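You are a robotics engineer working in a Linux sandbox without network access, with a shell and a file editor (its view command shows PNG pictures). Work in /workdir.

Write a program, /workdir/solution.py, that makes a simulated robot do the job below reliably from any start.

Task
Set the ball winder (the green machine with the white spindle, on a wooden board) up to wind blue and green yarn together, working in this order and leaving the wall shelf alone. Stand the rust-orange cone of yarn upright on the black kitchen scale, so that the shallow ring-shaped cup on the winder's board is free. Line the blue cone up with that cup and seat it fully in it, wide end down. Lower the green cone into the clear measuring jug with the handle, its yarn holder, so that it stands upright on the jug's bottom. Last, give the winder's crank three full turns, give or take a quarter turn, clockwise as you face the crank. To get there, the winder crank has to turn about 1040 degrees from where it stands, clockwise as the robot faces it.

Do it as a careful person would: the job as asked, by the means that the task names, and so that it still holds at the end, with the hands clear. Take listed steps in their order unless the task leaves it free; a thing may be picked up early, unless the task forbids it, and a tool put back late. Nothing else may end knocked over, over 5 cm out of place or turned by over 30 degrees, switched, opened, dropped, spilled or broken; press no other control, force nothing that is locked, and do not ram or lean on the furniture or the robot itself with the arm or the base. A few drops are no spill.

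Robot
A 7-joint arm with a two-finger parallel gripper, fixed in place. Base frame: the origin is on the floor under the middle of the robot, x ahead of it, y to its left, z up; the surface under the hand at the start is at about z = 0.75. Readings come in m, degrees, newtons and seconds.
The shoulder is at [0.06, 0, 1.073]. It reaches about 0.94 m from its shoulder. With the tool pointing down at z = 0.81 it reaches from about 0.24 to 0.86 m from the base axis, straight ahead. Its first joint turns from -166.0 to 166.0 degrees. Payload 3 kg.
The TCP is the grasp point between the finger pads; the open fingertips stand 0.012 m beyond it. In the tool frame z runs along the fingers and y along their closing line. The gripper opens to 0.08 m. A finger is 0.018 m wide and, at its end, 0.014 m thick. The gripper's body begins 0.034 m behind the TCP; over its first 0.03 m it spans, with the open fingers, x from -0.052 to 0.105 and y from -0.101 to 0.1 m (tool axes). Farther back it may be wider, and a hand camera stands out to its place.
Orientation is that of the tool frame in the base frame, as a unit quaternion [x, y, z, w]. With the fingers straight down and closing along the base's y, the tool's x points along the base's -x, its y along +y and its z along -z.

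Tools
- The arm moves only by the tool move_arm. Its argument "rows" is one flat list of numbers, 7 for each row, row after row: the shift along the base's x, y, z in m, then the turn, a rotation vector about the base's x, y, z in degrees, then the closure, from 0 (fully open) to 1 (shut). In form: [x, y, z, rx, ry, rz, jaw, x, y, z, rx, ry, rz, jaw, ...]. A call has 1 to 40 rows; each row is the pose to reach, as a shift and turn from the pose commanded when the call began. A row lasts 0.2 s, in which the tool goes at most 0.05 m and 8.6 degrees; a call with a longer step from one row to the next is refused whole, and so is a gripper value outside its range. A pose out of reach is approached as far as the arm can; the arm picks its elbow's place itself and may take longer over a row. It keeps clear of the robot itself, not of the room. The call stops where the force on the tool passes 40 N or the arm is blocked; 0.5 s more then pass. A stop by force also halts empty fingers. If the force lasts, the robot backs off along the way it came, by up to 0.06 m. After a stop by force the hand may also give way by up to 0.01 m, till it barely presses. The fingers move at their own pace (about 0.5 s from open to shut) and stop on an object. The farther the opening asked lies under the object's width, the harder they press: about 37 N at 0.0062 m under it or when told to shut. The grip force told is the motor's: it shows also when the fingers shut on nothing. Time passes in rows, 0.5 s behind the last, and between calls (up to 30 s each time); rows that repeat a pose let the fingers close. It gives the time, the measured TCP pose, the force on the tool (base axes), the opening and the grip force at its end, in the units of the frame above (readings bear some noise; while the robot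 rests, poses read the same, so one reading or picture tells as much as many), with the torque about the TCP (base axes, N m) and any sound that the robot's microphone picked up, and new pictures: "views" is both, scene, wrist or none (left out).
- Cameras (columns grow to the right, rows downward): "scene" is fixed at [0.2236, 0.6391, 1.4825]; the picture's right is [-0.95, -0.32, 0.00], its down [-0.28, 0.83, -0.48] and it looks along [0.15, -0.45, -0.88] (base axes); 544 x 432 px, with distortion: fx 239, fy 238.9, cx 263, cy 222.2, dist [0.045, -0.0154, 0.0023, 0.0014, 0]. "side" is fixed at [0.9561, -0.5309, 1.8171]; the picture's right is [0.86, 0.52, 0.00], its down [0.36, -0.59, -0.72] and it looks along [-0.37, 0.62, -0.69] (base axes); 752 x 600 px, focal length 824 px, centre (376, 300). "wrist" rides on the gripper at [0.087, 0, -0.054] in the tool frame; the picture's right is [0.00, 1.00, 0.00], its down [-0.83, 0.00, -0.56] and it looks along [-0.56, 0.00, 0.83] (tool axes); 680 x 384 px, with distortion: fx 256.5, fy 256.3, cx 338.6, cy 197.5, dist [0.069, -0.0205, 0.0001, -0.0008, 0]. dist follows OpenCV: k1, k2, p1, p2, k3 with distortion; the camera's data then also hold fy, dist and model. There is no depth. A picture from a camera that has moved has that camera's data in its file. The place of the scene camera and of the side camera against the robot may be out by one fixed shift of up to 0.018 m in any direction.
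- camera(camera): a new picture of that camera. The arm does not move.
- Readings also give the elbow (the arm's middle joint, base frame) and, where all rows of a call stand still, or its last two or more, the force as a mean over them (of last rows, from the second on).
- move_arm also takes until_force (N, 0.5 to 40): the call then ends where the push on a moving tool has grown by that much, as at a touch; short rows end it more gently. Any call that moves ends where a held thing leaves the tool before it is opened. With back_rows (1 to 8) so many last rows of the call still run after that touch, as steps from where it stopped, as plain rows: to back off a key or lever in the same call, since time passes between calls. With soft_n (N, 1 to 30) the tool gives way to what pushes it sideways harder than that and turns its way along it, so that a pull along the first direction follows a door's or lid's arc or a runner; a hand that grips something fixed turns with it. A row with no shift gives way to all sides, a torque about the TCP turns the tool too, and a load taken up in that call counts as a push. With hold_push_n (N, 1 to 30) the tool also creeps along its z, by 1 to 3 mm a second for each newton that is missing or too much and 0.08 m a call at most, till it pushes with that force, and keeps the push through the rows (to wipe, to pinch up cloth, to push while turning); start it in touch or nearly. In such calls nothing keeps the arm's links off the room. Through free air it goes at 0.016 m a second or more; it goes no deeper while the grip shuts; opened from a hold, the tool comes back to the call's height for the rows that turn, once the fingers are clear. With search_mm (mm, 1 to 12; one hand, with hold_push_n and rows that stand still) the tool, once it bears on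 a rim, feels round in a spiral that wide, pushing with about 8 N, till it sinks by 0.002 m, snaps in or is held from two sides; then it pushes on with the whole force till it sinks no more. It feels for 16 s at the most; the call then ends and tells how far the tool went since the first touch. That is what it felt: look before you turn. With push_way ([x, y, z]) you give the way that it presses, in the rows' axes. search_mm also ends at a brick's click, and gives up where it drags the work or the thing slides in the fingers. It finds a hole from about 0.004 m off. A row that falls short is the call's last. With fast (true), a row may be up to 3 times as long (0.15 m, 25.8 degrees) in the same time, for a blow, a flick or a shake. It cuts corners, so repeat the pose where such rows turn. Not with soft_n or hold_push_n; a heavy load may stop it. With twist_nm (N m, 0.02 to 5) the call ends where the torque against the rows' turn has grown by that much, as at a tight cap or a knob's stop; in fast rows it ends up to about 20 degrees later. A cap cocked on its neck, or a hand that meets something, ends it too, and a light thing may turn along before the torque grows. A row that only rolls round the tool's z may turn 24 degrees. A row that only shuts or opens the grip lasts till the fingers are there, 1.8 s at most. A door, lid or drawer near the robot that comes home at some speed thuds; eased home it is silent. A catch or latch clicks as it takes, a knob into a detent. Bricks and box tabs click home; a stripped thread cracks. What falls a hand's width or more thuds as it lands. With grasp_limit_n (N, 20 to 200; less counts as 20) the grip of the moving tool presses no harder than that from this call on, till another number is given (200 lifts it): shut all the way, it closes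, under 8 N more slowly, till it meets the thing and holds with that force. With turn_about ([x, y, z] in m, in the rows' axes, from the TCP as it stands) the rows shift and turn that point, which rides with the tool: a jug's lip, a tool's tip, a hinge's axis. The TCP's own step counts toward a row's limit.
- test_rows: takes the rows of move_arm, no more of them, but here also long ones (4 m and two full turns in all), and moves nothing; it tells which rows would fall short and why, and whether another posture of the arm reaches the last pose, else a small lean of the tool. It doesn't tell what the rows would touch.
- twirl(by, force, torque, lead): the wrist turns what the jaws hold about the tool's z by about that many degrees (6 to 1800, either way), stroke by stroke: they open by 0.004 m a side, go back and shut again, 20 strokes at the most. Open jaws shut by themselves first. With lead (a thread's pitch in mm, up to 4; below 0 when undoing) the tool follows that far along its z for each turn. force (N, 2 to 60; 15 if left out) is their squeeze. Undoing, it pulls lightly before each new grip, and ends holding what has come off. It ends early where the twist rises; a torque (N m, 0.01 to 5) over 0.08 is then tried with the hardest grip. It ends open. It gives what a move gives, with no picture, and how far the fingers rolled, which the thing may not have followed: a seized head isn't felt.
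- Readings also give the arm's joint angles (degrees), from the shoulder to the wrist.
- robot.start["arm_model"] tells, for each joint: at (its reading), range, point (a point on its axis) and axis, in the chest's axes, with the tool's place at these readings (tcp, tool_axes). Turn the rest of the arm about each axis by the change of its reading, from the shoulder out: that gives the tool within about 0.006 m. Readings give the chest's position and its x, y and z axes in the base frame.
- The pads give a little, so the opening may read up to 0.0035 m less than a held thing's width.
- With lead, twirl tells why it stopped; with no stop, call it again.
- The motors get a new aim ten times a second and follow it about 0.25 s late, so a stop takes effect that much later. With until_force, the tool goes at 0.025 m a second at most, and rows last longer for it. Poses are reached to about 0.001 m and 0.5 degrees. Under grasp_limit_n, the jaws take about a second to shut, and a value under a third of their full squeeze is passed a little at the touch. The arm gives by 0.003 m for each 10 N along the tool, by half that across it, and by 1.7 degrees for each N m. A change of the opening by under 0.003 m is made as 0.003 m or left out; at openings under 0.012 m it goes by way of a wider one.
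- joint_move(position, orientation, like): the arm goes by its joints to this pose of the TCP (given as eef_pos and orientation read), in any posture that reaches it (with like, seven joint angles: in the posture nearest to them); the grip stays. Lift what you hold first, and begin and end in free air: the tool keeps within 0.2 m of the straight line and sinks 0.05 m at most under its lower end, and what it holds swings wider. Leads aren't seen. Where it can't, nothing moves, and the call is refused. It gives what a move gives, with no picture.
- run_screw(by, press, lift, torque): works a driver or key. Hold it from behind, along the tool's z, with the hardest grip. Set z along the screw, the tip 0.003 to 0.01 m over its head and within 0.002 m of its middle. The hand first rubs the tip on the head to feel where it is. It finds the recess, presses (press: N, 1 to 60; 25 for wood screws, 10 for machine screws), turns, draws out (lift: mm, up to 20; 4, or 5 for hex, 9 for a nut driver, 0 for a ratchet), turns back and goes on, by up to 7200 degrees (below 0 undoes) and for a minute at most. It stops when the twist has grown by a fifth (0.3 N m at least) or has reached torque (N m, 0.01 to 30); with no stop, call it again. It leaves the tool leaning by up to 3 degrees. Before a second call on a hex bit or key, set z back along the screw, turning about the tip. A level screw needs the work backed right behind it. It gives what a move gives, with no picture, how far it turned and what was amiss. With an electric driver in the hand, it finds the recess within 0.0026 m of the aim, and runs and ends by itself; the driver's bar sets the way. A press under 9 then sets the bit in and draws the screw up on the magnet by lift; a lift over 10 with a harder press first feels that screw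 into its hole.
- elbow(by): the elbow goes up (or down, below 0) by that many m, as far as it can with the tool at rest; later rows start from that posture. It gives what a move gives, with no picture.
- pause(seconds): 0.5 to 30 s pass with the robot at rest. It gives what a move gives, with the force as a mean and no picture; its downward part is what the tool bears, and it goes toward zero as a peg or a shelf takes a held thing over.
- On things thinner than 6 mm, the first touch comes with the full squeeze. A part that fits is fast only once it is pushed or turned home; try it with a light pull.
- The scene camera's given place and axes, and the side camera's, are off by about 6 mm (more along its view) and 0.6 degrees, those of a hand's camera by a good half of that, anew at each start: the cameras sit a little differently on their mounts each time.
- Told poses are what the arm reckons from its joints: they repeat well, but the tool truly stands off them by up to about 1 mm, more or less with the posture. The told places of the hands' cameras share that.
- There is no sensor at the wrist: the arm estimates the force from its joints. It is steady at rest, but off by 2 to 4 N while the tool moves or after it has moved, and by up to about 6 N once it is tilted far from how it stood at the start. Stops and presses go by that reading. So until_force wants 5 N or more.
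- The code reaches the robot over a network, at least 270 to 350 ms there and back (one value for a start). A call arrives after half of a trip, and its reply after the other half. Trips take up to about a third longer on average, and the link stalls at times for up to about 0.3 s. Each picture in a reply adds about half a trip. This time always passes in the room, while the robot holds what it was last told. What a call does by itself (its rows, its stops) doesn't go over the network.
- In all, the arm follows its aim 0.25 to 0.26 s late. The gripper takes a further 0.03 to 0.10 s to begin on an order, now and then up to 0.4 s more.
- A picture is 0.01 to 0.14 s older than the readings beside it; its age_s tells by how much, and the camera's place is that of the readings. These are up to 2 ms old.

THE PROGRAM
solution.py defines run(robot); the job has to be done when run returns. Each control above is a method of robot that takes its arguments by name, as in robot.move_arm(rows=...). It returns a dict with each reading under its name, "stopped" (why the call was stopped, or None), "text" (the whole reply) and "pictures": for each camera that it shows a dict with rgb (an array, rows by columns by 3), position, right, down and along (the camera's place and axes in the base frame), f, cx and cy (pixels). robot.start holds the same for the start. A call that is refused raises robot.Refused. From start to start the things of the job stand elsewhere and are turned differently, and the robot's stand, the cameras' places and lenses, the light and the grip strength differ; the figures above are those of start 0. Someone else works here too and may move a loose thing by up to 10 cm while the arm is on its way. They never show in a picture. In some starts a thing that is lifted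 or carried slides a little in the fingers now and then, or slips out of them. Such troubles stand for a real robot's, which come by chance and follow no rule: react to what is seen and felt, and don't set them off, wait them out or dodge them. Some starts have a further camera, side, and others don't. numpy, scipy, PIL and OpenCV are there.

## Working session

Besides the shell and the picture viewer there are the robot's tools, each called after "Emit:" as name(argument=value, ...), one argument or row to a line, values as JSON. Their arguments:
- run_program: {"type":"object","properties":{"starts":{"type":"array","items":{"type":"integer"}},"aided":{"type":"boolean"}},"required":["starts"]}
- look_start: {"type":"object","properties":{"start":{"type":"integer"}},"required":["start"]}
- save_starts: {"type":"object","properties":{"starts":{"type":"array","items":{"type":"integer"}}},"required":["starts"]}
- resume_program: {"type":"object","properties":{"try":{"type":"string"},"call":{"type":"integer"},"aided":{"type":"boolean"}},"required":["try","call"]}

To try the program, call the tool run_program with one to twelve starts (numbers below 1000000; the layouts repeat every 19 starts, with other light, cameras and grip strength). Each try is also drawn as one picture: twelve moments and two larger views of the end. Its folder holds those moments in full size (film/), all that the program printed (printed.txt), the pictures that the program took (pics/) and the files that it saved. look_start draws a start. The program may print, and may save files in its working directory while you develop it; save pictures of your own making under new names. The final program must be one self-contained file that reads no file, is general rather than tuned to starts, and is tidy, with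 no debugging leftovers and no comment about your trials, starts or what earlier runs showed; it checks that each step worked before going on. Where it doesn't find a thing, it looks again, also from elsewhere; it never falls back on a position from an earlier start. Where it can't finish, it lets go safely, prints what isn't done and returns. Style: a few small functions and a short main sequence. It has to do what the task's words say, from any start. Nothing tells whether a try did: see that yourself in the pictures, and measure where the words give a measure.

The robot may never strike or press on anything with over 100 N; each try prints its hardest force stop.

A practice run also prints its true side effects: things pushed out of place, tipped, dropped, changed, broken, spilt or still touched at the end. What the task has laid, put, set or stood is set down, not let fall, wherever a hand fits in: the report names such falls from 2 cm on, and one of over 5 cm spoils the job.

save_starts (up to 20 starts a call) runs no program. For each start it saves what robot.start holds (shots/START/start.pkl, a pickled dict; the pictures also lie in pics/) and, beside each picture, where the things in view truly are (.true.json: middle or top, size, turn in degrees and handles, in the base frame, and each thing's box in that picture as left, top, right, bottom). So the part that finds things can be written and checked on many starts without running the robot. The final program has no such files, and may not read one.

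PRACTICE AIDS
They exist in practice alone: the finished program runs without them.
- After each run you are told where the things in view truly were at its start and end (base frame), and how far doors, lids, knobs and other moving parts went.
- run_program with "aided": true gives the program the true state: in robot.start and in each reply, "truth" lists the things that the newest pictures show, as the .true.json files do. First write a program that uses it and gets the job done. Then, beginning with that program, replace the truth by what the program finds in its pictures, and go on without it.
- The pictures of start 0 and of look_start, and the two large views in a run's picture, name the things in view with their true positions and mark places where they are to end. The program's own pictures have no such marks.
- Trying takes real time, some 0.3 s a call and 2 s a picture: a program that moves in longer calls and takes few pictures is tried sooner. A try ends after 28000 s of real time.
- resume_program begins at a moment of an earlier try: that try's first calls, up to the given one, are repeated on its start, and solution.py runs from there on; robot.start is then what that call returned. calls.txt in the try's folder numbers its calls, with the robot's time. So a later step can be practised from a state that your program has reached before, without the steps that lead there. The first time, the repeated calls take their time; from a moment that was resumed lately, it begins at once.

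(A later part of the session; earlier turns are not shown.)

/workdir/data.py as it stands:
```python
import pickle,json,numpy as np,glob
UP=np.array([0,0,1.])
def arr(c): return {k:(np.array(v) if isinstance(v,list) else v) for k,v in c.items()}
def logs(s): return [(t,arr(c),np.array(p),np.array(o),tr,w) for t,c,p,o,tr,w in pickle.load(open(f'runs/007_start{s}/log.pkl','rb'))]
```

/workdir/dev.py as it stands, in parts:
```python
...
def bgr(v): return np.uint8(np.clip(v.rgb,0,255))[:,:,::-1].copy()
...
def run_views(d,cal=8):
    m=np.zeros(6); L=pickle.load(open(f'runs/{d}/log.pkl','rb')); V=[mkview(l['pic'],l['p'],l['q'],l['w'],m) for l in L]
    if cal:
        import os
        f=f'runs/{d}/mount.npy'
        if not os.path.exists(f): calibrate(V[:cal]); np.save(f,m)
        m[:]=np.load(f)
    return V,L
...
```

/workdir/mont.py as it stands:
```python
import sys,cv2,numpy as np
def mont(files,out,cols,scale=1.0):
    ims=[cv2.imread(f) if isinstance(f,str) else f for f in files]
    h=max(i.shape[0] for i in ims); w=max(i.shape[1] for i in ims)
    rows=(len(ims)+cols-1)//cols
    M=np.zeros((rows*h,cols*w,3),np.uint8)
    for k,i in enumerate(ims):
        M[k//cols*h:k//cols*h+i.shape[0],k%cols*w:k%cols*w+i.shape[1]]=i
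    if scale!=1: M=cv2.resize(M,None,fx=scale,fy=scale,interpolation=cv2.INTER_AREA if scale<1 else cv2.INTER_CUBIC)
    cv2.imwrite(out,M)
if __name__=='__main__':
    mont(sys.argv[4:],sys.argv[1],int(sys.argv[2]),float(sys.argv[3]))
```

```bash
cd /workdir; ls; cat build.sh; for f in src/*.py; do echo "=== $f"; cat $f; done | head -700
```

```text
build.sh
c1.py
c10.py
c11.py
c2.py
c3.py
c4.py
c5.py
c6.py
c7.py
c8.py
c9.py
cam.py
collect.py
data.py
dev.py
kin.py
lib0.py
lib1.py
mont.py
pics
runs
shots
show.sh
solution.py
src
start0
t1.py
t2.py
t3.py
t4.py
t5.py
t6.py
t7.py
tab.py
v
#!/bin/bash
# build.sh [main file]: solution.py with practice logging
cd /workdir; cat src/[a-y]_*.py $1 src/z_log.py > solution.py; python3 -c "import solution"
=== src/a_head.py
"""Sets the ball winder up: rust cone onto the scale, blue cone into the cup, green cone into
the jug, then three turns of the crank. Everything is found in pictures of the wrist camera."""
import itertools
from typing import NamedTuple

import cv2
import numpy as np
from scipy import ndimage, optimize
from scipy.sparse.csgraph import dijkstra
from scipy.spatial.transform import Rotation as Rot

UP = np.array([0.0, 0.0, 1.0])
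SHOULDER = np.array([0.06, 0.0, 0.0])
TABLE = 0.75

# Sizes of the things in m; heights are above what they stand on.
CONE_HEIGHT, YARN_HEIGHT, CONE_RADIUS, CONE_TAPER = 0.118, 0.107, 0.036, 0.117
JUG_HEIGHT, JUG_FLOOR, PAN_HEIGHT, BOARD_HEIGHT = 0.145, 0.004, 0.018, 0.016
AXLE_HEIGHT, SPINDLE_TO_CUP, SPINDLE_TO_KNOB, CRANK_RADIUS, KNOB_RADIUS = 0.058, 0.15, 0.118, 0.038, 0.008
# Their round edges: height, radius of the brighter side, radius of the darker side.
TUBE = [(CONE_HEIGHT, 0.0105, 0.008)]
SPINDLE = [(0.067, 0.045, 0.048), (0.148, 0.0128, 0.0152)]
CUP = [(0.026, 0.0475, 0.0445), (0.026, 0.049, 0.052)]
JUG = [(JUG_HEIGHT, 0.059, 0.0565), (JUG_HEIGHT, 0.059, 0.0615), (JUG_FLOOR, 0.047, 0.0435), (JUG_FLOOR, 0.047, 0.0505)]
# Colours as log(green / red), log(blue / green).
COLOURS = {'rust': (-0.35, -0.26), 'blue': (0.27, 0.11), 'green': (0.11, -0.12),
           'mint': (0.2, -0.04), 'white': (-0.05, -0.05), 'black': (0.0, 0.08)}


class Unfinished(Exception):
    """A step could not be done."""


# ---------------------------------------------------------------- geometry

def unit(degrees):
    a = np.radians(degrees)
    return np.stack([np.cos(a), np.sin(a), np.zeros_like(a)], -1)


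def heading(v):
    return np.degrees(np.arctan2(v[1], v[0]))


def bearing(p):
    return heading(p - SHOULDER)


def apart(p, q):
    """Level distance."""
    return np.linalg.norm((p - q)[..., :2], axis=-1)


def at_height(p, z):
    return np.array([p[0], p[1], z])


def attitude(yaw, tilt, lean=0.0):
    """Tool pointing down, its camera behind as seen along yaw; a tilt below 0 raises the camera."""
    return Rot.from_euler('ZXY', [yaw, lean, 180 - tilt], degrees=True)


def grid(centre, half, cell):
    """Level square of points, indexed [x, y]."""
    s = np.arange(-round(half / cell), round(half / cell) + 1) * cell
    return centre + np.stack([*np.meshgrid(s, s, indexing='ij'), np.zeros((len(s), len(s)))], -1)


def peak(points, score):
    best = np.unravel_index(np.argmax(score), score.shape)
    return points[best], score[best]


def peaks(points, score, count):
    """The highest points of a map that lie well apart."""
    for _ in range(count):
        best, _ = peak(points, score)
        score = np.where(apart(points, best) < 0.05, score.min(), score)
        yield best

=== src/b_view.py

# ---------------------------------------------------------------- pictures

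class View:
    """An undistorted wrist picture. mount is the camera's true shift and turn from its told pose."""

    def __init__(self, picture, mount):
        self.mount = mount
        self.told = np.array(picture['position']), np.array([picture[k] for k in ('right', 'down', 'along')])
        self.lens = np.array([[picture['f'], 0, picture['cx']], [0, picture['fy'], picture['cy']], [0, 0, 1]])
        rgb, dist = np.asarray(picture['rgb'], np.float32), np.array(picture['dist'])
        self.rgb = cv2.undistort(rgb, self.lens, dist)
        self.grey = self.rgb.mean(2)
        self.shade = np.log(self.grey + self.rgb[..., 2] + 20)
        self.chroma = np.diff(np.log(cv2.GaussianBlur(self.rgb, (0, 0), 1.2) + 8), axis=2)
        self.clothlike = self.chroma.sum(2) < -0.35
        self.seen = np.uint8(cv2.undistort(np.ones_like(self.grey), self.lens, dist) > 0.99)

    def likeness(self, colour, spread=0.07):
        """How well each pixel has that colour, 0 to 1; colours pale near full brightness."""
        paling = np.clip((275 - self.rgb.max(2, keepdims=True)) / 50, 0.5, 1)
        return np.exp(-0.5 * np.sum((self.chroma - paling * COLOURS[colour]) ** 2, 2) / spread ** 2)

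    def pose(self):
        place, axes = self.told
        return place + self.mount[:3] @ axes, Rot.from_rotvec(self.mount[3:]).as_matrix() @ axes

    def project(self, points):
        place, axes = self.pose()
        q = (points - place) @ (self.lens @ axes).T
        return np.where(q[..., 2:] > 0.01, q[..., :2] / np.maximum(q[..., 2:], 0.01), -99.0)

    def onto(self, pixels, z):
        """Where the rays through these pixels meet the level z."""
        place, axes = self.pose()
        rays = np.c_[pixels, np.ones(len(pixels))] @ np.linalg.inv(self.lens).T @ axes
        return place + rays * (z - place[2]) / rays[:, 2:]

    def outline(self, points):
        """Mask of the convex shape that these points span."""
        uv = self.project(points)
        corners = cv2.convexHull(np.int32(16 * uv[np.any(uv != -99, axis=1)].clip(-9999, 9999)))
        mask = np.zeros_like(self.seen)
        return mask if corners is None else cv2.fillConvexPoly(mask, corners, 1, shift=4)

    def sample(self, image, points):
        """The image's values at these points in space; nan where they aren't in view."""
        uv = np.float32(self.project(points)).reshape(len(points), -1, 2)
        image = np.where(self.seen, image, np.nan).astype(np.float32)
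        values = cv2.remap(image, uv, None, cv2.INTER_LINEAR, borderValue=np.nan)
        return values.reshape(points.shape[:-1])


def calibrate(views):
    """Fits the shared camera mount so that the views agree on the pattern of the tablecloth."""
    sift, matcher = cv2.SIFT_create(contrastThreshold=0.02), cv2.BFMatcher(crossCheck=True)
    features = [sift.detectAndCompute(np.uint8(v.grey), cv2.erode(v.seen, np.ones((9, 9)))) for v in views]
    pairs = []
    for (a, (keys_a, desc_a)), (b, (keys_b, desc_b)) in itertools.combinations(zip(views, features), 2):
        if len(keys_a) and len(keys_b):
            uv = np.array([(keys_a[m.queryIdx].pt, keys_b[m.trainIdx].pt) for m in matcher.match(desc_a, desc_b)])
            uv = uv[apart(a.onto(uv[:, 0], TABLE), b.onto(uv[:, 1], TABLE)) < 0.018]
            pairs.append((a, b, uv))

    def misfit(mount):
        views[0].mount[:] = mount
        gaps = [(a.onto(uv[:, 0], TABLE) - b.onto(uv[:, 1], TABLE))[:, :2].ravel() for a, b, uv in pairs]
        return np.concatenate(gaps + [0.2 * mount[:3], 0.1 * mount[3:]]) * 1000

    fit = optimize.least_squares(misfit, np.zeros(6), loss='cauchy', x_scale=0.003)
    views[0].mount[:] = fit.x
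    return fit

=== src/c_find.py

# ---------------------------------------------------------------- finding things

def mean_seen(values, axis=0, doubt=0.5):
    """Mean of the values that were in view, drawn toward 0 where they are few."""
    return np.nansum(values, axis) / (np.sum(~np.isnan(values), axis) + doubt)


def edge_score(views, bright, dark):
    """How much brighter the views are at the first points than at the second, -1 to 1, over the last axis."""
    steps = [np.tanh((v.sample(v.shade, bright) - v.sample(v.shade, dark)) / 0.2) for v in views]
    return mean_seen(np.concatenate(steps, -1), -1, doubt=0.2 * bright.shape[-2])


def round_score(views, places, edges):
    """How well a thing with these round edges is seen to stand at each place."""
    ring = unit(np.arange(0, 360, 8.0))
    bright, dark = (np.concatenate([edge[0] * UP + edge[side] * ring for edge in edges]) for side in (1, 2))
    return edge_score(views, places[..., None, :] + bright, places[..., None, :] + dark)


def locate(views, guess, edges, reach):
    """The best place for a round thing within reach of the guess, and its score."""
    for half, cell in ((reach, 0.0015), (0.0015, 0.00025)):
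        places = grid(guess, half, cell)
        guess, score = peak(places, round_score(views, places, edges))
    return guess, score


def colour_map(views, colour, heights, size):
    """The table's places, and how well the views agree on a patch of that colour and size above each."""
    def share(images, height):
        return mean_seen(np.array([v.sample(image, places + height * UP) for v, image in zip(views, images)]))

    places, images = grid(at_height(SHOULDER, TABLE), 1.0, 0.005), [v.likeness(colour) for v in views]
    patch = np.mean([share(images, height) for height in heights], 0)
    inner, outer = (ndimage.gaussian_filter(patch, k * size / 0.005) for k in (0.3, 1.0))
    cloth = ndimage.gaussian_filter(share([v.clothlike for v in views], 0), 0.1 / 0.005)
    return places, np.maximum(inner - outer, 0) * np.minimum(cloth / 0.25, 1)


def spot_winder(views):
    """Rough place of the white disc on the mint body."""
    places, mint = colour_map(views, 'mint', [0.045], 0.06)
    return peak(places, ndimage.maximum_filter(mint, 21) * colour_map(views, 'white', [0.067], 0.08)[1])


def spot_scale(views):
    return peak(*colour_map(views, 'black', [PAN_HEIGHT], 0.15))


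def find_winder(views):
    """The spindle's place on the table and the direction from it to the cup, or None."""
    spindle, score = locate(views, spot_winder(views)[0], SPINDLE, 0.03)
    ways = unit(np.arange(0, 360, 0.25))
    along, cup_score = peak(ways, round_score(views, spindle + SPINDLE_TO_CUP * ways, CUP))
    DEBUG('winder', score, cup_score)
    return (spindle, along) if score > 0.3 and cup_score > 0.12 else None


def find_pan(views, guess, reach=0.15):
    """The middle of the scale's pan: a black rectangle with a pale display at one end. None if not seen."""
    places = grid(at_height(guess, TABLE + PAN_HEIGHT), reach + 0.16, 0.004)
    black = [v.sample(2.0 * (v.likeness('black', 0.1) > 0.3) - 1, places) for v in views]
    black, offsets, fits = np.float32(mean_seen(np.array(black))), grid(np.zeros(3), 0.16, 0.004), []
    for yaw in range(0, 360, 4):
        u, v = offsets @ unit(yaw), np.abs(offsets @ unit(yaw + 90))
        outside = np.maximum(np.abs(u + 0.017) - 0.11, v - 0.085)
        display = (np.abs(u + 0.101) < 0.012) & (v < 0.03)
        shape = np.select([display, outside < -0.025, outside < 0, outside < 0.025], [-2, 0.3, 1, -1], 0)
        match = cv2.matchTemplate(black, np.float32(shape / np.abs(shape).sum()), cv2.TM_CCORR)
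        fits.append(peak(places[40:-40, 40:-40], match))
    pan, score = max(fits, key=lambda fit: fit[1])
    DEBUG('pan', score)
    return pan if score > 0.2 else None


def find_jug(views):
    """The middle of the jug's bottom, found by its thin bright rim, or None."""
    places = grid(at_height(SHOULDER, TABLE), 0.85, 0.0015)
    rim = np.exp(-0.5 * ((apart(grid(np.zeros(3), 0.066, 0.0015), 0) - JUG[0][1]) / 0.0008) ** 2)
    ridges = np.array([v.sample(np.tanh((v.shade - cv2.GaussianBlur(v.shade, (0, 0), 2)) / 0.03),
                                places + JUG_HEIGHT * UP) for v in views])
    total, count = (cv2.filter2D(np.float32(m), -1, rim) for m in (np.nansum(ridges, 0), np.sum(~np.isnan(ridges), 0)))
    fits = [locate(views, p, JUG, 0.003) for p in peaks(places, total / np.sqrt(count + 100), 4)]
    jug, score = max(fits, key=lambda fit: fit[1])
    DEBUG('jug', *[f[1] for f in fits])
    return jug + JUG_FLOOR * UP if score > 0.1 else None


def knob_place(spindle, along, angle):
    """The middle of the crank's knob at an angle, clockwise from straight up as one faces it."""
    a, right = np.radians(angle)[..., None], np.cross(along, UP)
    return spindle - SPINDLE_TO_KNOB * along + AXLE_HEIGHT * UP + CRANK_RADIUS * (np.cos(a) * UP + np.sin(a) * right)


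def find_knob(views, spindle, along):
    """The crank's angle, from the outline of its pale wooden knob, or None."""
    angles, right = np.arange(0, 360, 1.0), np.cross(along, UP)
    bright, dark = (knob_place(spindle, along, angles)[:, None] + np.array(
        [u * along + side * wide * right for side in (-1, 1) for u in np.linspace(-0.013, 0.013, 7)]
        + [side * long * along + v * right for side in (-1, 1) for v in np.linspace(-0.004, 0.004, 4)])
        for wide, long in ((0.0068, 0.015), (0.0098, 0.021)))
    score = edge_score(views, bright, dark)
    angle, best = peak(angles, score)
    DEBUG('knob', angle, best, score[np.abs((angles - angle + 180) % 360 - 180) > 20].max())
    return angle if best > 0.3 else None

=== src/d_cone.py

class Cone(NamedTuple):
    """A cone of yarn: the middle of its wide end, and its axis."""
    foot: np.ndarray
    axis: np.ndarray = UP

    @property
    def tilt(self):
        return np.degrees(np.arccos(np.clip(self.axis[2], -1, 1)))

    @property
    def turn(self):
        """The shortest turn from upright to this cone."""
        return Rot.from_rotvec(self.tilt * unit(heading(self.axis) + 90), degrees=True)

    def point(self, height):
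        return self.foot + height * self.axis

    def ring(self, height, radius):
        return self.point(height) + radius * self.turn.apply(unit(np.arange(0, 360, 10.0)))

    def rims(self):
        return np.concatenate([self.ring(h, CONE_RADIUS - CONE_TAPER * h) for h in (0, YARN_HEIGHT)])


def yarn_maps(views, colour):
    """For each view, 1 on the yarn of that colour, -1 off it and 0 where nothing is seen."""
    return [np.float32(np.clip(6 * v.likeness(colour) - 1, -1, 1) * v.seen) for v in views]


def cone_score(views, maps, cone):
    """How well a cone explains the views: the yarn within its outline and the mouth of its tube."""
    score, rims = 0.0, cone.rims()
    for view, yarn in zip(views, maps):
        sight = view.pose()[0] - cone.point(0.06)
        distance = np.linalg.norm(sight)
        score += np.sum(yarn * view.outline(rims)) * (distance / view.lens[0, 0]) ** 2 / 0.006
        if sight @ cone.axis > 0.5 * distance:
            height, bright, dark = TUBE[0]
            score += 0.2 * edge_score([view], cone.ring(height, bright), cone.ring(height, dark))
    return score / len(views)


def fit_cone(views, maps, shape, guess, steps):
    """The best of the cones that shape() makes from numbers near the guess, and its score."""
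    simplex = np.r_[[guess], guess + np.diag(steps)]
    fit = optimize.minimize(lambda x: -cone_score(views, maps, shape(*x)), guess, method='Nelder-Mead',
                            options={'initial_simplex': simplex, 'maxfev': 50 * len(guess)})
    return shape(*fit.x), -fit.fun


def find_standing(views, colour, guess, reach):
    """The cone of that colour, if it stands within reach of the guess and at its height; else None."""
    foot, mouth = locate(views, guess, TUBE, reach)
    outlines = [v.outline(Cone(foot).rims()) * v.seen > 0 for v in views]
    yarn = mean_seen(np.concatenate([v.likeness(colour, 0.09)[inside] for v, inside in zip(views, outlines)]))
    DEBUG('stand', mouth, yarn)
    return Cone(foot) if mouth > 0.5 and yarn > 0.25 else None


def spot_standing(views, colour):
    """The cone of that colour, wherever it stands on the table, or None."""
    guesses = peaks(*colour_map(views, colour, [0.02, 0.05, 0.08], 0.05), 3)
    return next(filter(None, (find_standing(views, colour, guess, 0.025) for guess in guesses)), None)


def find_fallen(views, colour, guess):
    """The cone of that colour near the guess, whether it stands, leans or lies; None if not seen."""
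    def shape(x, y, z, tilt_x, tilt_y):
        axis = Rot.from_rotvec([-tilt_y, tilt_x, 0]).apply(UP)
        return Cone(np.array([x, y, z]) - 0.05 * axis, axis)

    maps, steps = yarn_maps(views, colour), [0.01, 0.01, 0.01, 0.2, 0.2]
    poses = [(TABLE + 0.05, 0, 0)] + [(TABLE + 0.03, *1.68 * way[:2]) for way in unit(np.arange(0, 360, 45.0))]
    cone, _ = max((fit_cone(views, maps, shape, np.r_[guess[:2], pose], steps) for pose in poses), key=lambda f: f[1])
    lean = cone.turn.as_rotvec()
    cone, score = fit_cone(views, maps, shape, np.r_[cone.point(0.05), lean[1], -lean[0]], 0.3 * np.array(steps))
    DEBUG('fallen', score)
    return cone if score > 0.3 else None

=== src/e_arm.py

# ---------------------------------------------------------------- the arm

CAMERA = np.array([0.087, 0, -0.054])
GAZE = np.array([-0.56, 0, 0.83])
FINGER = np.array([(x * wide, y * thick, z) for x in (-1, 1) for y in (0, 1)
                   for wide, thick, z in ((0.011, 0.016, 0.014), (0.014, 0.032, -0.036))])
# Balls (x, y, z, radius) in the tool frame that cover the hand, its camera and the open fingers.
HAND = np.array([(0, 0, z, 0.05) for z in (-0.25, -0.2, -0.15, -0.12)] + [(0, -0.068, -0.127, 0.03)]
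                + [(0, y, z, r) for y in np.linspace(-0.08, 0.08, 7) for z, r in ((-0.056, 0.023), (-0.085, 0.03))]
                + [(-0.033, 0, -0.07, 0.022), (0.05, 0, -0.07, 0.018), (0.088, 0, -0.058, 0.024)]
                + [(0, s * y, z, r) for s in (-1, 1) for y, z, r in ((0.047, 0.003, 0.01), (0.054, -0.02, 0.014))])


def twist(position, turn):
    """The hand's yaw from the direction in which the arm reaches out, within the last joint's range."""
    return (heading(turn.apply([0, 1, 0])) - 90 - bearing(position) + 135) % 360 - 135


class Chain:
    """The arm's kinematics with the elbow up."""

    def __init__(self, start):
        model, chest = start['arm_model'], np.array(start['chest position'])
        self.zero, self.limits = np.radians(model['at']), np.radians(model['range'])
        self.points, self.axes = np.array(model['point']) + chest, np.array(model['axis'])
        self.tcp, self.tool = np.array(model['tcp']) + chest, np.array(model['tool_axes']).T
        self.limits[3, 1] += 0.14  # the arm gains this much near its base by swinging the elbow out
        along, across = self.axes[4], self.axes[5]
        self.forearm = np.array([(*(self.points[5] - back * along + side * across), r) for back, side, r in (
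            (0.3, 0, 0.06), (0.22, 0, 0.06), (0.17, 0.08, 0.04), (0.12, 0.08, 0.04), (0.06, 0.08, 0.04),
            (0, 0.075, 0.057), (0, 0.04, 0.057), (0, 0, 0.057))])

    def frames(self, q):
        turns, shifts = [np.eye(3)], [np.zeros(3)]
        for step, point in zip(Rot.from_rotvec(self.axes * (q - self.zero)[:, None]).as_matrix(), self.points):
            shifts.append(shifts[-1] + turns[-1] @ (point - step @ point))
            turns.append(turns[-1] @ step)
        return np.array(turns[1:]), np.array(shifts[1:])

    def solve(self, position, turn):
        """Joint angles for a pose, or None."""
        q, free = np.radians([bearing(position), 30, 0, 110, 0, 40, -twist(position, turn)]), [0, 1, 3, 4, 5, 6]
        for _ in range(30):
            turns, shifts = self.frames(q)
            tcp, tool = turns[6] @ self.tcp + shifts[6], turns[6] @ self.tool
            error = np.r_[position - tcp, 0.2 * Rot.from_matrix(turn.as_matrix() @ tool.T).as_rotvec()]
            if np.linalg.norm(error) < 5e-4:
                return q
            axes, points = np.einsum('nij,nj->ni', turns, self.axes), np.einsum('nij,nj->ni', turns, self.points)
            slope = np.c_[np.cross(axes, tcp - points - shifts), 0.2 * axes][free]
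            step = np.linalg.solve(slope @ slope.T + 1e-5 * np.eye(6), slope @ error)
            q[free] += step * min(1, 0.4 / np.abs(step).max())
            q = np.clip(q, *self.limits.T)
        return None

    def balls(self, position, turn):
        """Balls that cover the hand and forearm at a pose, and the joints' least play; None out of reach."""
        q = self.solve(position, turn)
        if q is None:
            return None
        turns, shifts = self.frames(q)
        centres = np.r_[position + turn.apply(HAND[:, :3]), self.forearm[:, :3] @ turns[4].T + shifts[4]]
        play = min(np.abs(q[:, None] - self.limits).min(), q[3] - np.radians(33))
        return centres, np.r_[HAND[:, 3], self.forearm[:, 3]], play


class Arm:
    """Moves the hand and takes its pictures."""

    def __init__(self, robot):
        self.robot, self.chain = robot, Chain(robot.start)
        self.mount, self.opening = np.zeros(6), 0.08
        self.note(robot.start)

    def note(self, reply):
        self.position, self.turn = np.array(reply['eef_pos']), Rot.from_quat(reply['orientation'])
        self.width, self.force = reply['gripper_width'], np.array(reply['wrist_force'])
        return not reply['stopped']

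    def is_at(self, position, turn):
        return np.linalg.norm(position - self.position) < 0.005 and (turn * self.turn.inv()).magnitude() < 0.05

    def follow(self, poses, step=0.04, **options):
        """Goes through the poses; False where the arm was stopped or fell short."""
        path = [(self.position, self.turn)]
        for position, turn in poses + poses[-1:]:
            start, old = path[-1]
            swing = (turn * old.inv()).as_rotvec()
            n = int(max(np.linalg.norm(position - start) / step, np.linalg.norm(swing) / 0.12)) + 1
            path += [(start + (position - start) * k / n, Rot.from_rotvec(swing * k / n) * old) for k in range(1, n + 1)]
        for first in range(1, len(path), 38):
            part = path[first:first + 38]
            rows = [(*(p - self.position), *(t * self.turn.inv()).as_rotvec(degrees=True), 1 - self.opening / 0.08)
                    for p, t in part]
            if not (self.note(self.robot.move_arm(rows=np.ravel(rows).tolist(), **options)) and self.is_at(*part[-1])):
                return False
        return True

    def go(self, position, turn=None, **options):
        return self.follow([(position, self.turn if turn is None else turn)], **options)

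    def rise(self, z):
        return self.position[2] > z - 0.003 or self.go(at_height(self.position, z))

    def grip(self, opening):
        self.opening = opening
        self.note(self.robot.move_arm(rows=[0, 0, 0, 0, 0, 0, 1 - opening / 0.08] * 4))
        return self.width

    def travel(self, position, turn):
        """Takes the empty hand to a pose by way of the free air near the robot."""
        def gate(p):
            level = SHOULDER + min(apart(p, SHOULDER), 0.62) * unit(bearing(p))
            return at_height(level, max(p[2], 0.94)), at_height(level, max(p[2], 1.03))

        self.rise(0.94)
        if not self.is_at(gate(self.position)[1], self.turn):
            self.follow([(p, self.turn) for p in gate(self.position)])
        low, high = gate(position)
        q = self.chain.solve(high, turn)
        like = {} if q is None else {'like': np.degrees(q).tolist()}
        self.note(self.robot.joint_move(position=high.tolist(), orientation=turn.as_quat().tolist(), **like))
        return self.follow([(p, turn) for p in (low, at_height(position, low[2]), position)])

    def look(self):
        view = View(self.robot.camera(camera='wrist')['pictures']['wrist'], self.mount)
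        for side in (-1, 1):
            finger = (FINGER + (0, self.width / 2, 0)) * (1, side, 1)
            view.seen &= 1 - view.outline(self.position + self.turn.apply(finger))
        return view

=== src/z_log.py

# ---- practice logging
import pickle, time
class Spy:
    def __init__(s, robot):
        s.r=robot; s.start=robot.start; s.Refused=robot.Refused; s.pics=[]; s.last=robot.start; s.f=open('log.txt','w'); s.n=0; s.tag=''; s.S={}; s.truth(robot.start)
    def say(s,*a): print(*a,file=s.f,flush=True)
    def truth(s,r):
        for o in r.get('truth') or []:
            k=o['name']; p=np.array(o.get('centre',o.get('top',[0,0,0])))
            if k in('lock of wool','dye jug','winder spindle') or p[2]>1.2: continue
            if k=='cone of yarn':
                s.say('      cone',p,'tilt',o['tilt'],'yaw',o['yaw'],'rel',((p-np.array(s.last['eef_pos']))*1000).round()); continue
            if k=='winder crank': s.say('      crank',o['now']); continue
            if k in s.S and np.linalg.norm(s.S[k]-p)>0.002: s.say('      MOVED',k,s.S[k],'->',p)
            s.S[k]=p
    def __getattr__(s,name):
        def call(**kw):
            s.n+=1
            try: r=getattr(s.r,name)(**kw)
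            except s.Refused as e:
                s.say(s.n,name,'REFUSED',e); raise
            who=[f.function for f in inspect.stack()[1:8] if f.function not in('follow','go','call','run','real_run','look') and f.function[0] not in '_<'][:3]
            if name=='camera':
                s.pics.append(dict(n=s.n,who=who,pic=r['pictures'][kw['camera']],p=s.last['eef_pos'],q=s.last['orientation'],w=s.last['gripper_width'],truth=r.get('truth'),tag=s.tag))
                s.say(s.n,'PIC',len(s.pics)-1,*who); s.truth(r)
            else:
                s.last=r; p=np.array(r['eef_pos']); R=Rot.from_quat(r['orientation']); e=R.as_euler('ZXY',degrees=True)
                s.say(s.n,f"t{r['clock']:.0f}",name[:5],len(kw.get('rows',[]))//7,'/'.join(who),p.round(3).tolist(),f"r{apart(p,SHOULDER):.2f} tw{twist(p,R):.0f} ti{(360-e[2])%360-180:.0f}",'w',r['gripper_width'],'F',r['wrist_force'],'q',np.round(r['joint angles']).astype(int).tolist(),(r['stopped'] or '')[:80], ' '.join(l for l in r['text'].split('\n') if 'sound' in l or 'short' in l)[:150])
            return r
        return call
    def save(s): pickle.dump(s.pics,open('log.pkl','wb'))
import inspect
real_run=run
def run(robot):
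    global SPY
    SPY=Spy(robot); t=time.process_time()
    try: real_run(SPY)
    finally:
        SPY.save(); print('calls',SPY.n,'pics',len(SPY.pics),'clock',SPY.last['clock'],'cpu',round(time.process_time()-t))
```

```bash
cd /workdir; cat dev.py collect.py c11.py; ls runs
```

```text
import numpy as np,cv2,pickle,json,glob,sys,time
for f in sorted(glob.glob('/workdir/src/[a-y]_*.py')): exec(compile(open(f).read(),f,'exec'))
from data import logs
from mont import mont
def truth(i):
    t=json.load(open(f'shots/{i%19}/pics/000_scene.true.json'))['things']
    cones=[np.array(o['centre'])-0.059*UP for o in t if o['name']=='cone of yarn']
    g=lambda n,k:np.array([o[k] for o in t if o['name']==n][0])
    cup=g('cone cup of the ball winder','top'); piv=g('winder crank','pivot'); U=np.array(g('winder crank','axis')); U/=np.linalg.norm(U)
    return dict(rust=cones[0],blue=cones[1],green=cones[2],cup=cup,piv=piv,U=U,V=np.cross(UP,U),jug=g('dye jug','top'),pan=g('kitchen scale pan','top'),jugyaw=g('dye jug','yaw'))
def views_of(s):
    m=np.zeros(6); L=logs(s); return [View(l[1],l[5],m) for l in L],L
def bgr(v): return np.uint8(np.clip(v.rgb,0,255))[:,:,::-1].copy()
def g8(x,lo,hi): return cv2.cvtColor(np.uint8(np.clip((np.nan_to_num(x,nan=lo)-lo)/(hi-lo),0,1)*255),cv2.COLOR_GRAY2BGR)
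np.set_printoptions(suppress=True,linewidth=200,precision=3)
import warnings; warnings.simplefilter('ignore')
def mkview(pic,p,q,w,m):
    v=View(pic,m); R=Rot.from_quat(q)
    for side in(-1,1): v.seen&=1-v.outline(np.array(p)+R.apply((FINGER+(0,w/2,0))*(1,side,1)))
    return v
def views_of(s):
    m=np.zeros(6); L=logs(s); return [mkview(l[1],l[2],l[3],l[5],m) for l in L],L
def run_views(d,cal=8):
    m=np.zeros(6); L=pickle.load(open(f'runs/{d}/log.pkl','rb')); V=[mkview(l['pic'],l['p'],l['q'],l['w'],m) for l in L]
    if cal:
        import os
        f=f'runs/{d}/mount.npy'
        if not os.path.exists(f): calibrate(V[:cal]); np.save(f,m)
        m[:]=np.load(f)
    return V,L
SETS=['009_start16']+[f'010_start{s}' for s in(25,28,30,13,14,17,21)]
num=lambda d:int(d.split('start')[1])
def ortho(v,P): return np.uint8(np.nan_to_num(np.dstack([v.sample(v.rgb[...,i],P) for i in(2,1,0)])))

def DEBUG(*a): print(a[0],*[round(float(x),2) for x in a[1:]],end=' | ')
def aim(target, distance, offset, tilt):
    turn = attitude(bearing(target) + offset, tilt)
    return target - turn.apply(distance * GAZE + CAMERA), turn
def run(robot):
    arm=Arm(robot); S={}
    def look(tag):
        robot.tag=tag; v=arm.look()
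        for o in robot.pics[-1]['truth']+robot.start['truth']: S.setdefault(o['name'],o)
    b0=bearing(arm.position)
    for b in b0+np.array([-70,-35,0,35,70]):
        p=at_height(SHOULDER+0.33*unit(b),1.15); arm.travel(p,attitude(b,0)) if b==b0-70 else arm.go(p,attitude(b,0))
        look('sweep')
    sp=np.array(S['winder crank']['pivot'])+0.061*np.array(S['winder crank']['axis']); pan=np.array(S['kitchen scale pan']['top']); jug=np.array(S['dye jug']['top']); U=np.array(S['winder crank']['axis'])
    for k,b in enumerate(np.linspace(bearing(pan),bearing(sp),3)):
        p=at_height(SHOULDER+0.56*unit(b),1.08); arm.travel(p,attitude(b+180,-45)) if k==0 else arm.go(p,attitude(b+180,-45))
        look('flip')
    knob=at_height(sp-0.125*U,0.808)
    arm.travel(*aim(knob+0.03*U,0.27,180,-40)); look('knob1')
    arm.travel(*aim(knob,0.25,0,0)); look('knob2')
    arm.travel(*aim(at_height(jug,0.895),0.25,0,-34)); look('jug')
from dev import *
for d in SETS:
    V,L=run_views(d); S=truth(num(d)); sp=at_height(S['piv']+.061*S['U'],TABLE); t=time.time()
    mm=lambda a,b: None if a is None else (np.array([S['U'],S['V']])@(a-b)*1000).round(1)
    m=V[0].mount.copy(); V[0].mount[:]=0
    a,sa=spot_winder(V[:5]); b,sb=spot_scale(V[:5]); print('\n',d,'rough',mm(a,sp),round(sa,3),mm(b,S['pan']),round(sb,2)); V[0].mount[:]=m
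    w=find_winder(V[:8]); print(mm(w[0],sp),[mm(locate([V[k]],sp,SPINDLE,.005)[0],sp) for k in(7,8,9)])
    print(mm(find_pan(V[:8],b),S['pan']),end=' ')
    find_knob(V[8:10],sp,S['U']); find_knob(V[9:10],sp,S['U']); print()
    for k in('blue','green'):
        c=spot_standing(V[:8],k); print(k,mm(c and c.foot,S[k]),end=' ')
    c=find_standing(V[:8],'rust',w[0]+.15*w[1]+.016*UP,.01); print(mm(c and c.foot,S['rust']),round(time.time()-t))
002_start12
003_start17
004_start17
005_start10
006_start10
007_start0
007_start1
007_start2
007_start3
007_start4
007_start5
008_start16
009_start16
010_start13
010_start14
010_start17
010_start18
010_start21
010_start25
010_start28
010_start30
```

```bash
cd /workdir; cat mont.py data.py; cat > c12.py <<'E'
from dev import *
ims=[]
for d in ['010_start25','010_start17','010_start21','010_start13']:
    V,L=run_views(d)
    ims+= [bgr(V[8]),bgr(V[9])]
im=np.vstack([np.hstack(ims[i:i+2]) for i in range(0,8,2)])
cv2.imwrite('v/a.png',im)
E
python3 c12.py; cat t6.py
```

```text
import sys,cv2,numpy as np
def mont(files,out,cols,scale=1.0):
    ims=[cv2.imread(f) if isinstance(f,str) else f for f in files]
    h=max(i.shape[0] for i in ims); w=max(i.shape[1] for i in ims)
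    rows=(len(ims)+cols-1)//cols
    M=np.zeros((rows*h,cols*w,3),np.uint8)
    for k,i in enumerate(ims):
        M[k//cols*h:k//cols*h+i.shape[0],k%cols*w:k%cols*w+i.shape[1]]=i
    if scale!=1: M=cv2.resize(M,None,fx=scale,fy=scale,interpolation=cv2.INTER_AREA if scale<1 else cv2.INTER_CUBIC)
    cv2.imwrite(out,M)
if __name__=='__main__':
    mont(sys.argv[4:],sys.argv[1],int(sys.argv[2]),float(sys.argv[3]))
import pickle,json,numpy as np,glob
UP=np.array([0,0,1.])
def arr(c): return {k:(np.array(v) if isinstance(v,list) else v) for k,v in c.items()}
def logs(s): return [(t,arr(c),np.array(p),np.array(o),tr,w) for t,c,p,o,tr,w in pickle.load(open(f'runs/007_start{s}/log.pkl','rb'))]
from cam import *; from kin import *; from lib1 import att,bearing,unit,UP
def truth(i):
    t=json.load(open(f'shots/{i}/pics/000_scene.true.json'))['things']; S={}
    cones=[np.array(o['centre'])-0.059*UP for o in t if o['name']=='cone of yarn']
    g=lambda n,k:np.array([o[k] for o in t if o['name']==n][0])
    cup=g('cone cup of the ball winder','top'); piv=g('winder crank','pivot'); U=(cup-piv)*[1,1,0]; U/=np.linalg.norm(U)
    return dict(rust=cones[0],blue=cones[1],green=cones[2],cup=cup,piv=piv,U=U,V=np.cross(UP,U),jug=g('dye jug','top'),pan=g('kitchen scale pan','top'),jugyaw=g('dye jug','yaw'))
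def obst(S,skip=''):
    o=dict(spindle=(S['piv']+.061*S['U'],.012,.9),disc=(S['piv']+.061*S['U'],.045,.845),guide=(S['piv']+.128*S['U']-.055*S['V'],.012,.89),crank=(S['piv']-.055*S['U'],.04,.853),
      jug=(S['jug'],.07,.895),handle=(S['jug']+.08*unit(S['jugyaw']),.025,.885),green=(S['green'],.028,.868),blue=(S['blue'],.028,.868),pot=(S['piv']+.276*S['U']+.13*S['V'],.04,.85),beaker=(S['piv']+.236*S['U']+.22*S['V'],.04,.85))
    return {k:v for k,v in o.items() if k not in skip}
def clear(M,q,S,skip=''):
    B=M.balls(q); best=(9,)
    for k,(o,r,top) in obst(S,skip).items():
        d=np.hypot(np.maximum(np.hypot(*(B[:,:2]-o[:2]).T)-r,0),np.maximum(B[:,2]-top,0))-M.r
        best=min(best,(round(d.min()*1000),k,int(d.argmin())),key=lambda x:x[0]) if len(best)>1 else (round(d.min()*1000),k,int(d.argmin()))
    u=(B-S['piv'])@S['U']; d=np.hypot(np.maximum(0.095-u,0),np.maximum(1.2-B[:,2],0))-M.r
    return min(best,(round(d.min()*1000),'shelf',int(d.argmin())))
def solve(M,p,yaw,tilt,lean=0):
    b=bearing(p); return M.ik(p,att(yaw,tilt,lean),np.radians([b,30,0,110,0,40,b-yaw]))
if __name__=='__main__':
  M=Model(pickle.load(open('shots/0/start.pkl','rb')))
  for i,q in [(1,[-79,60,9,71,-36,5,-153]),(0,[69,40,-4,113,-8,-20,-171]),(3,[70,40,-6,114,-11,-19,-168]),(17,[40,71,4,55,-11,9,-173]),(0,[30,70,-5,57,11,8,-187])]:
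    print(i,clear(M,np.radians(q),truth(i)))
  print(0,clear(M,np.radians([88,71,-76,120,43,96,-51]),truth(0),'blue'))
  for i in range(19):
    S=truth(i); out=[]
    for th in (25,30,35,40):
        row=[]
        for tgt in('cup','pan'):
            p=S[tgt]+.092*UP; res=[]
            for dy in range(150,211,10) if tgt=='cup' else range(90,211,15):
                q=solve(M,p,bearing(p)+dy,-th)
                if q is not None and q[3]>np.radians(42): res.append((clear(M,q,S),dy,int(np.degrees(q[3]))))
            row.append(max(res,key=lambda x:min(x[0][0],40)-abs(x[1]-180)*.01) if res else None)
        if all(row): out.append(f"{th}: "+' '.join(f"{r[0][0]}{r[0][1][:3]}@{r[1]}/j{r[2]}" for r in row))
    print(i,' | '.join(out))
```

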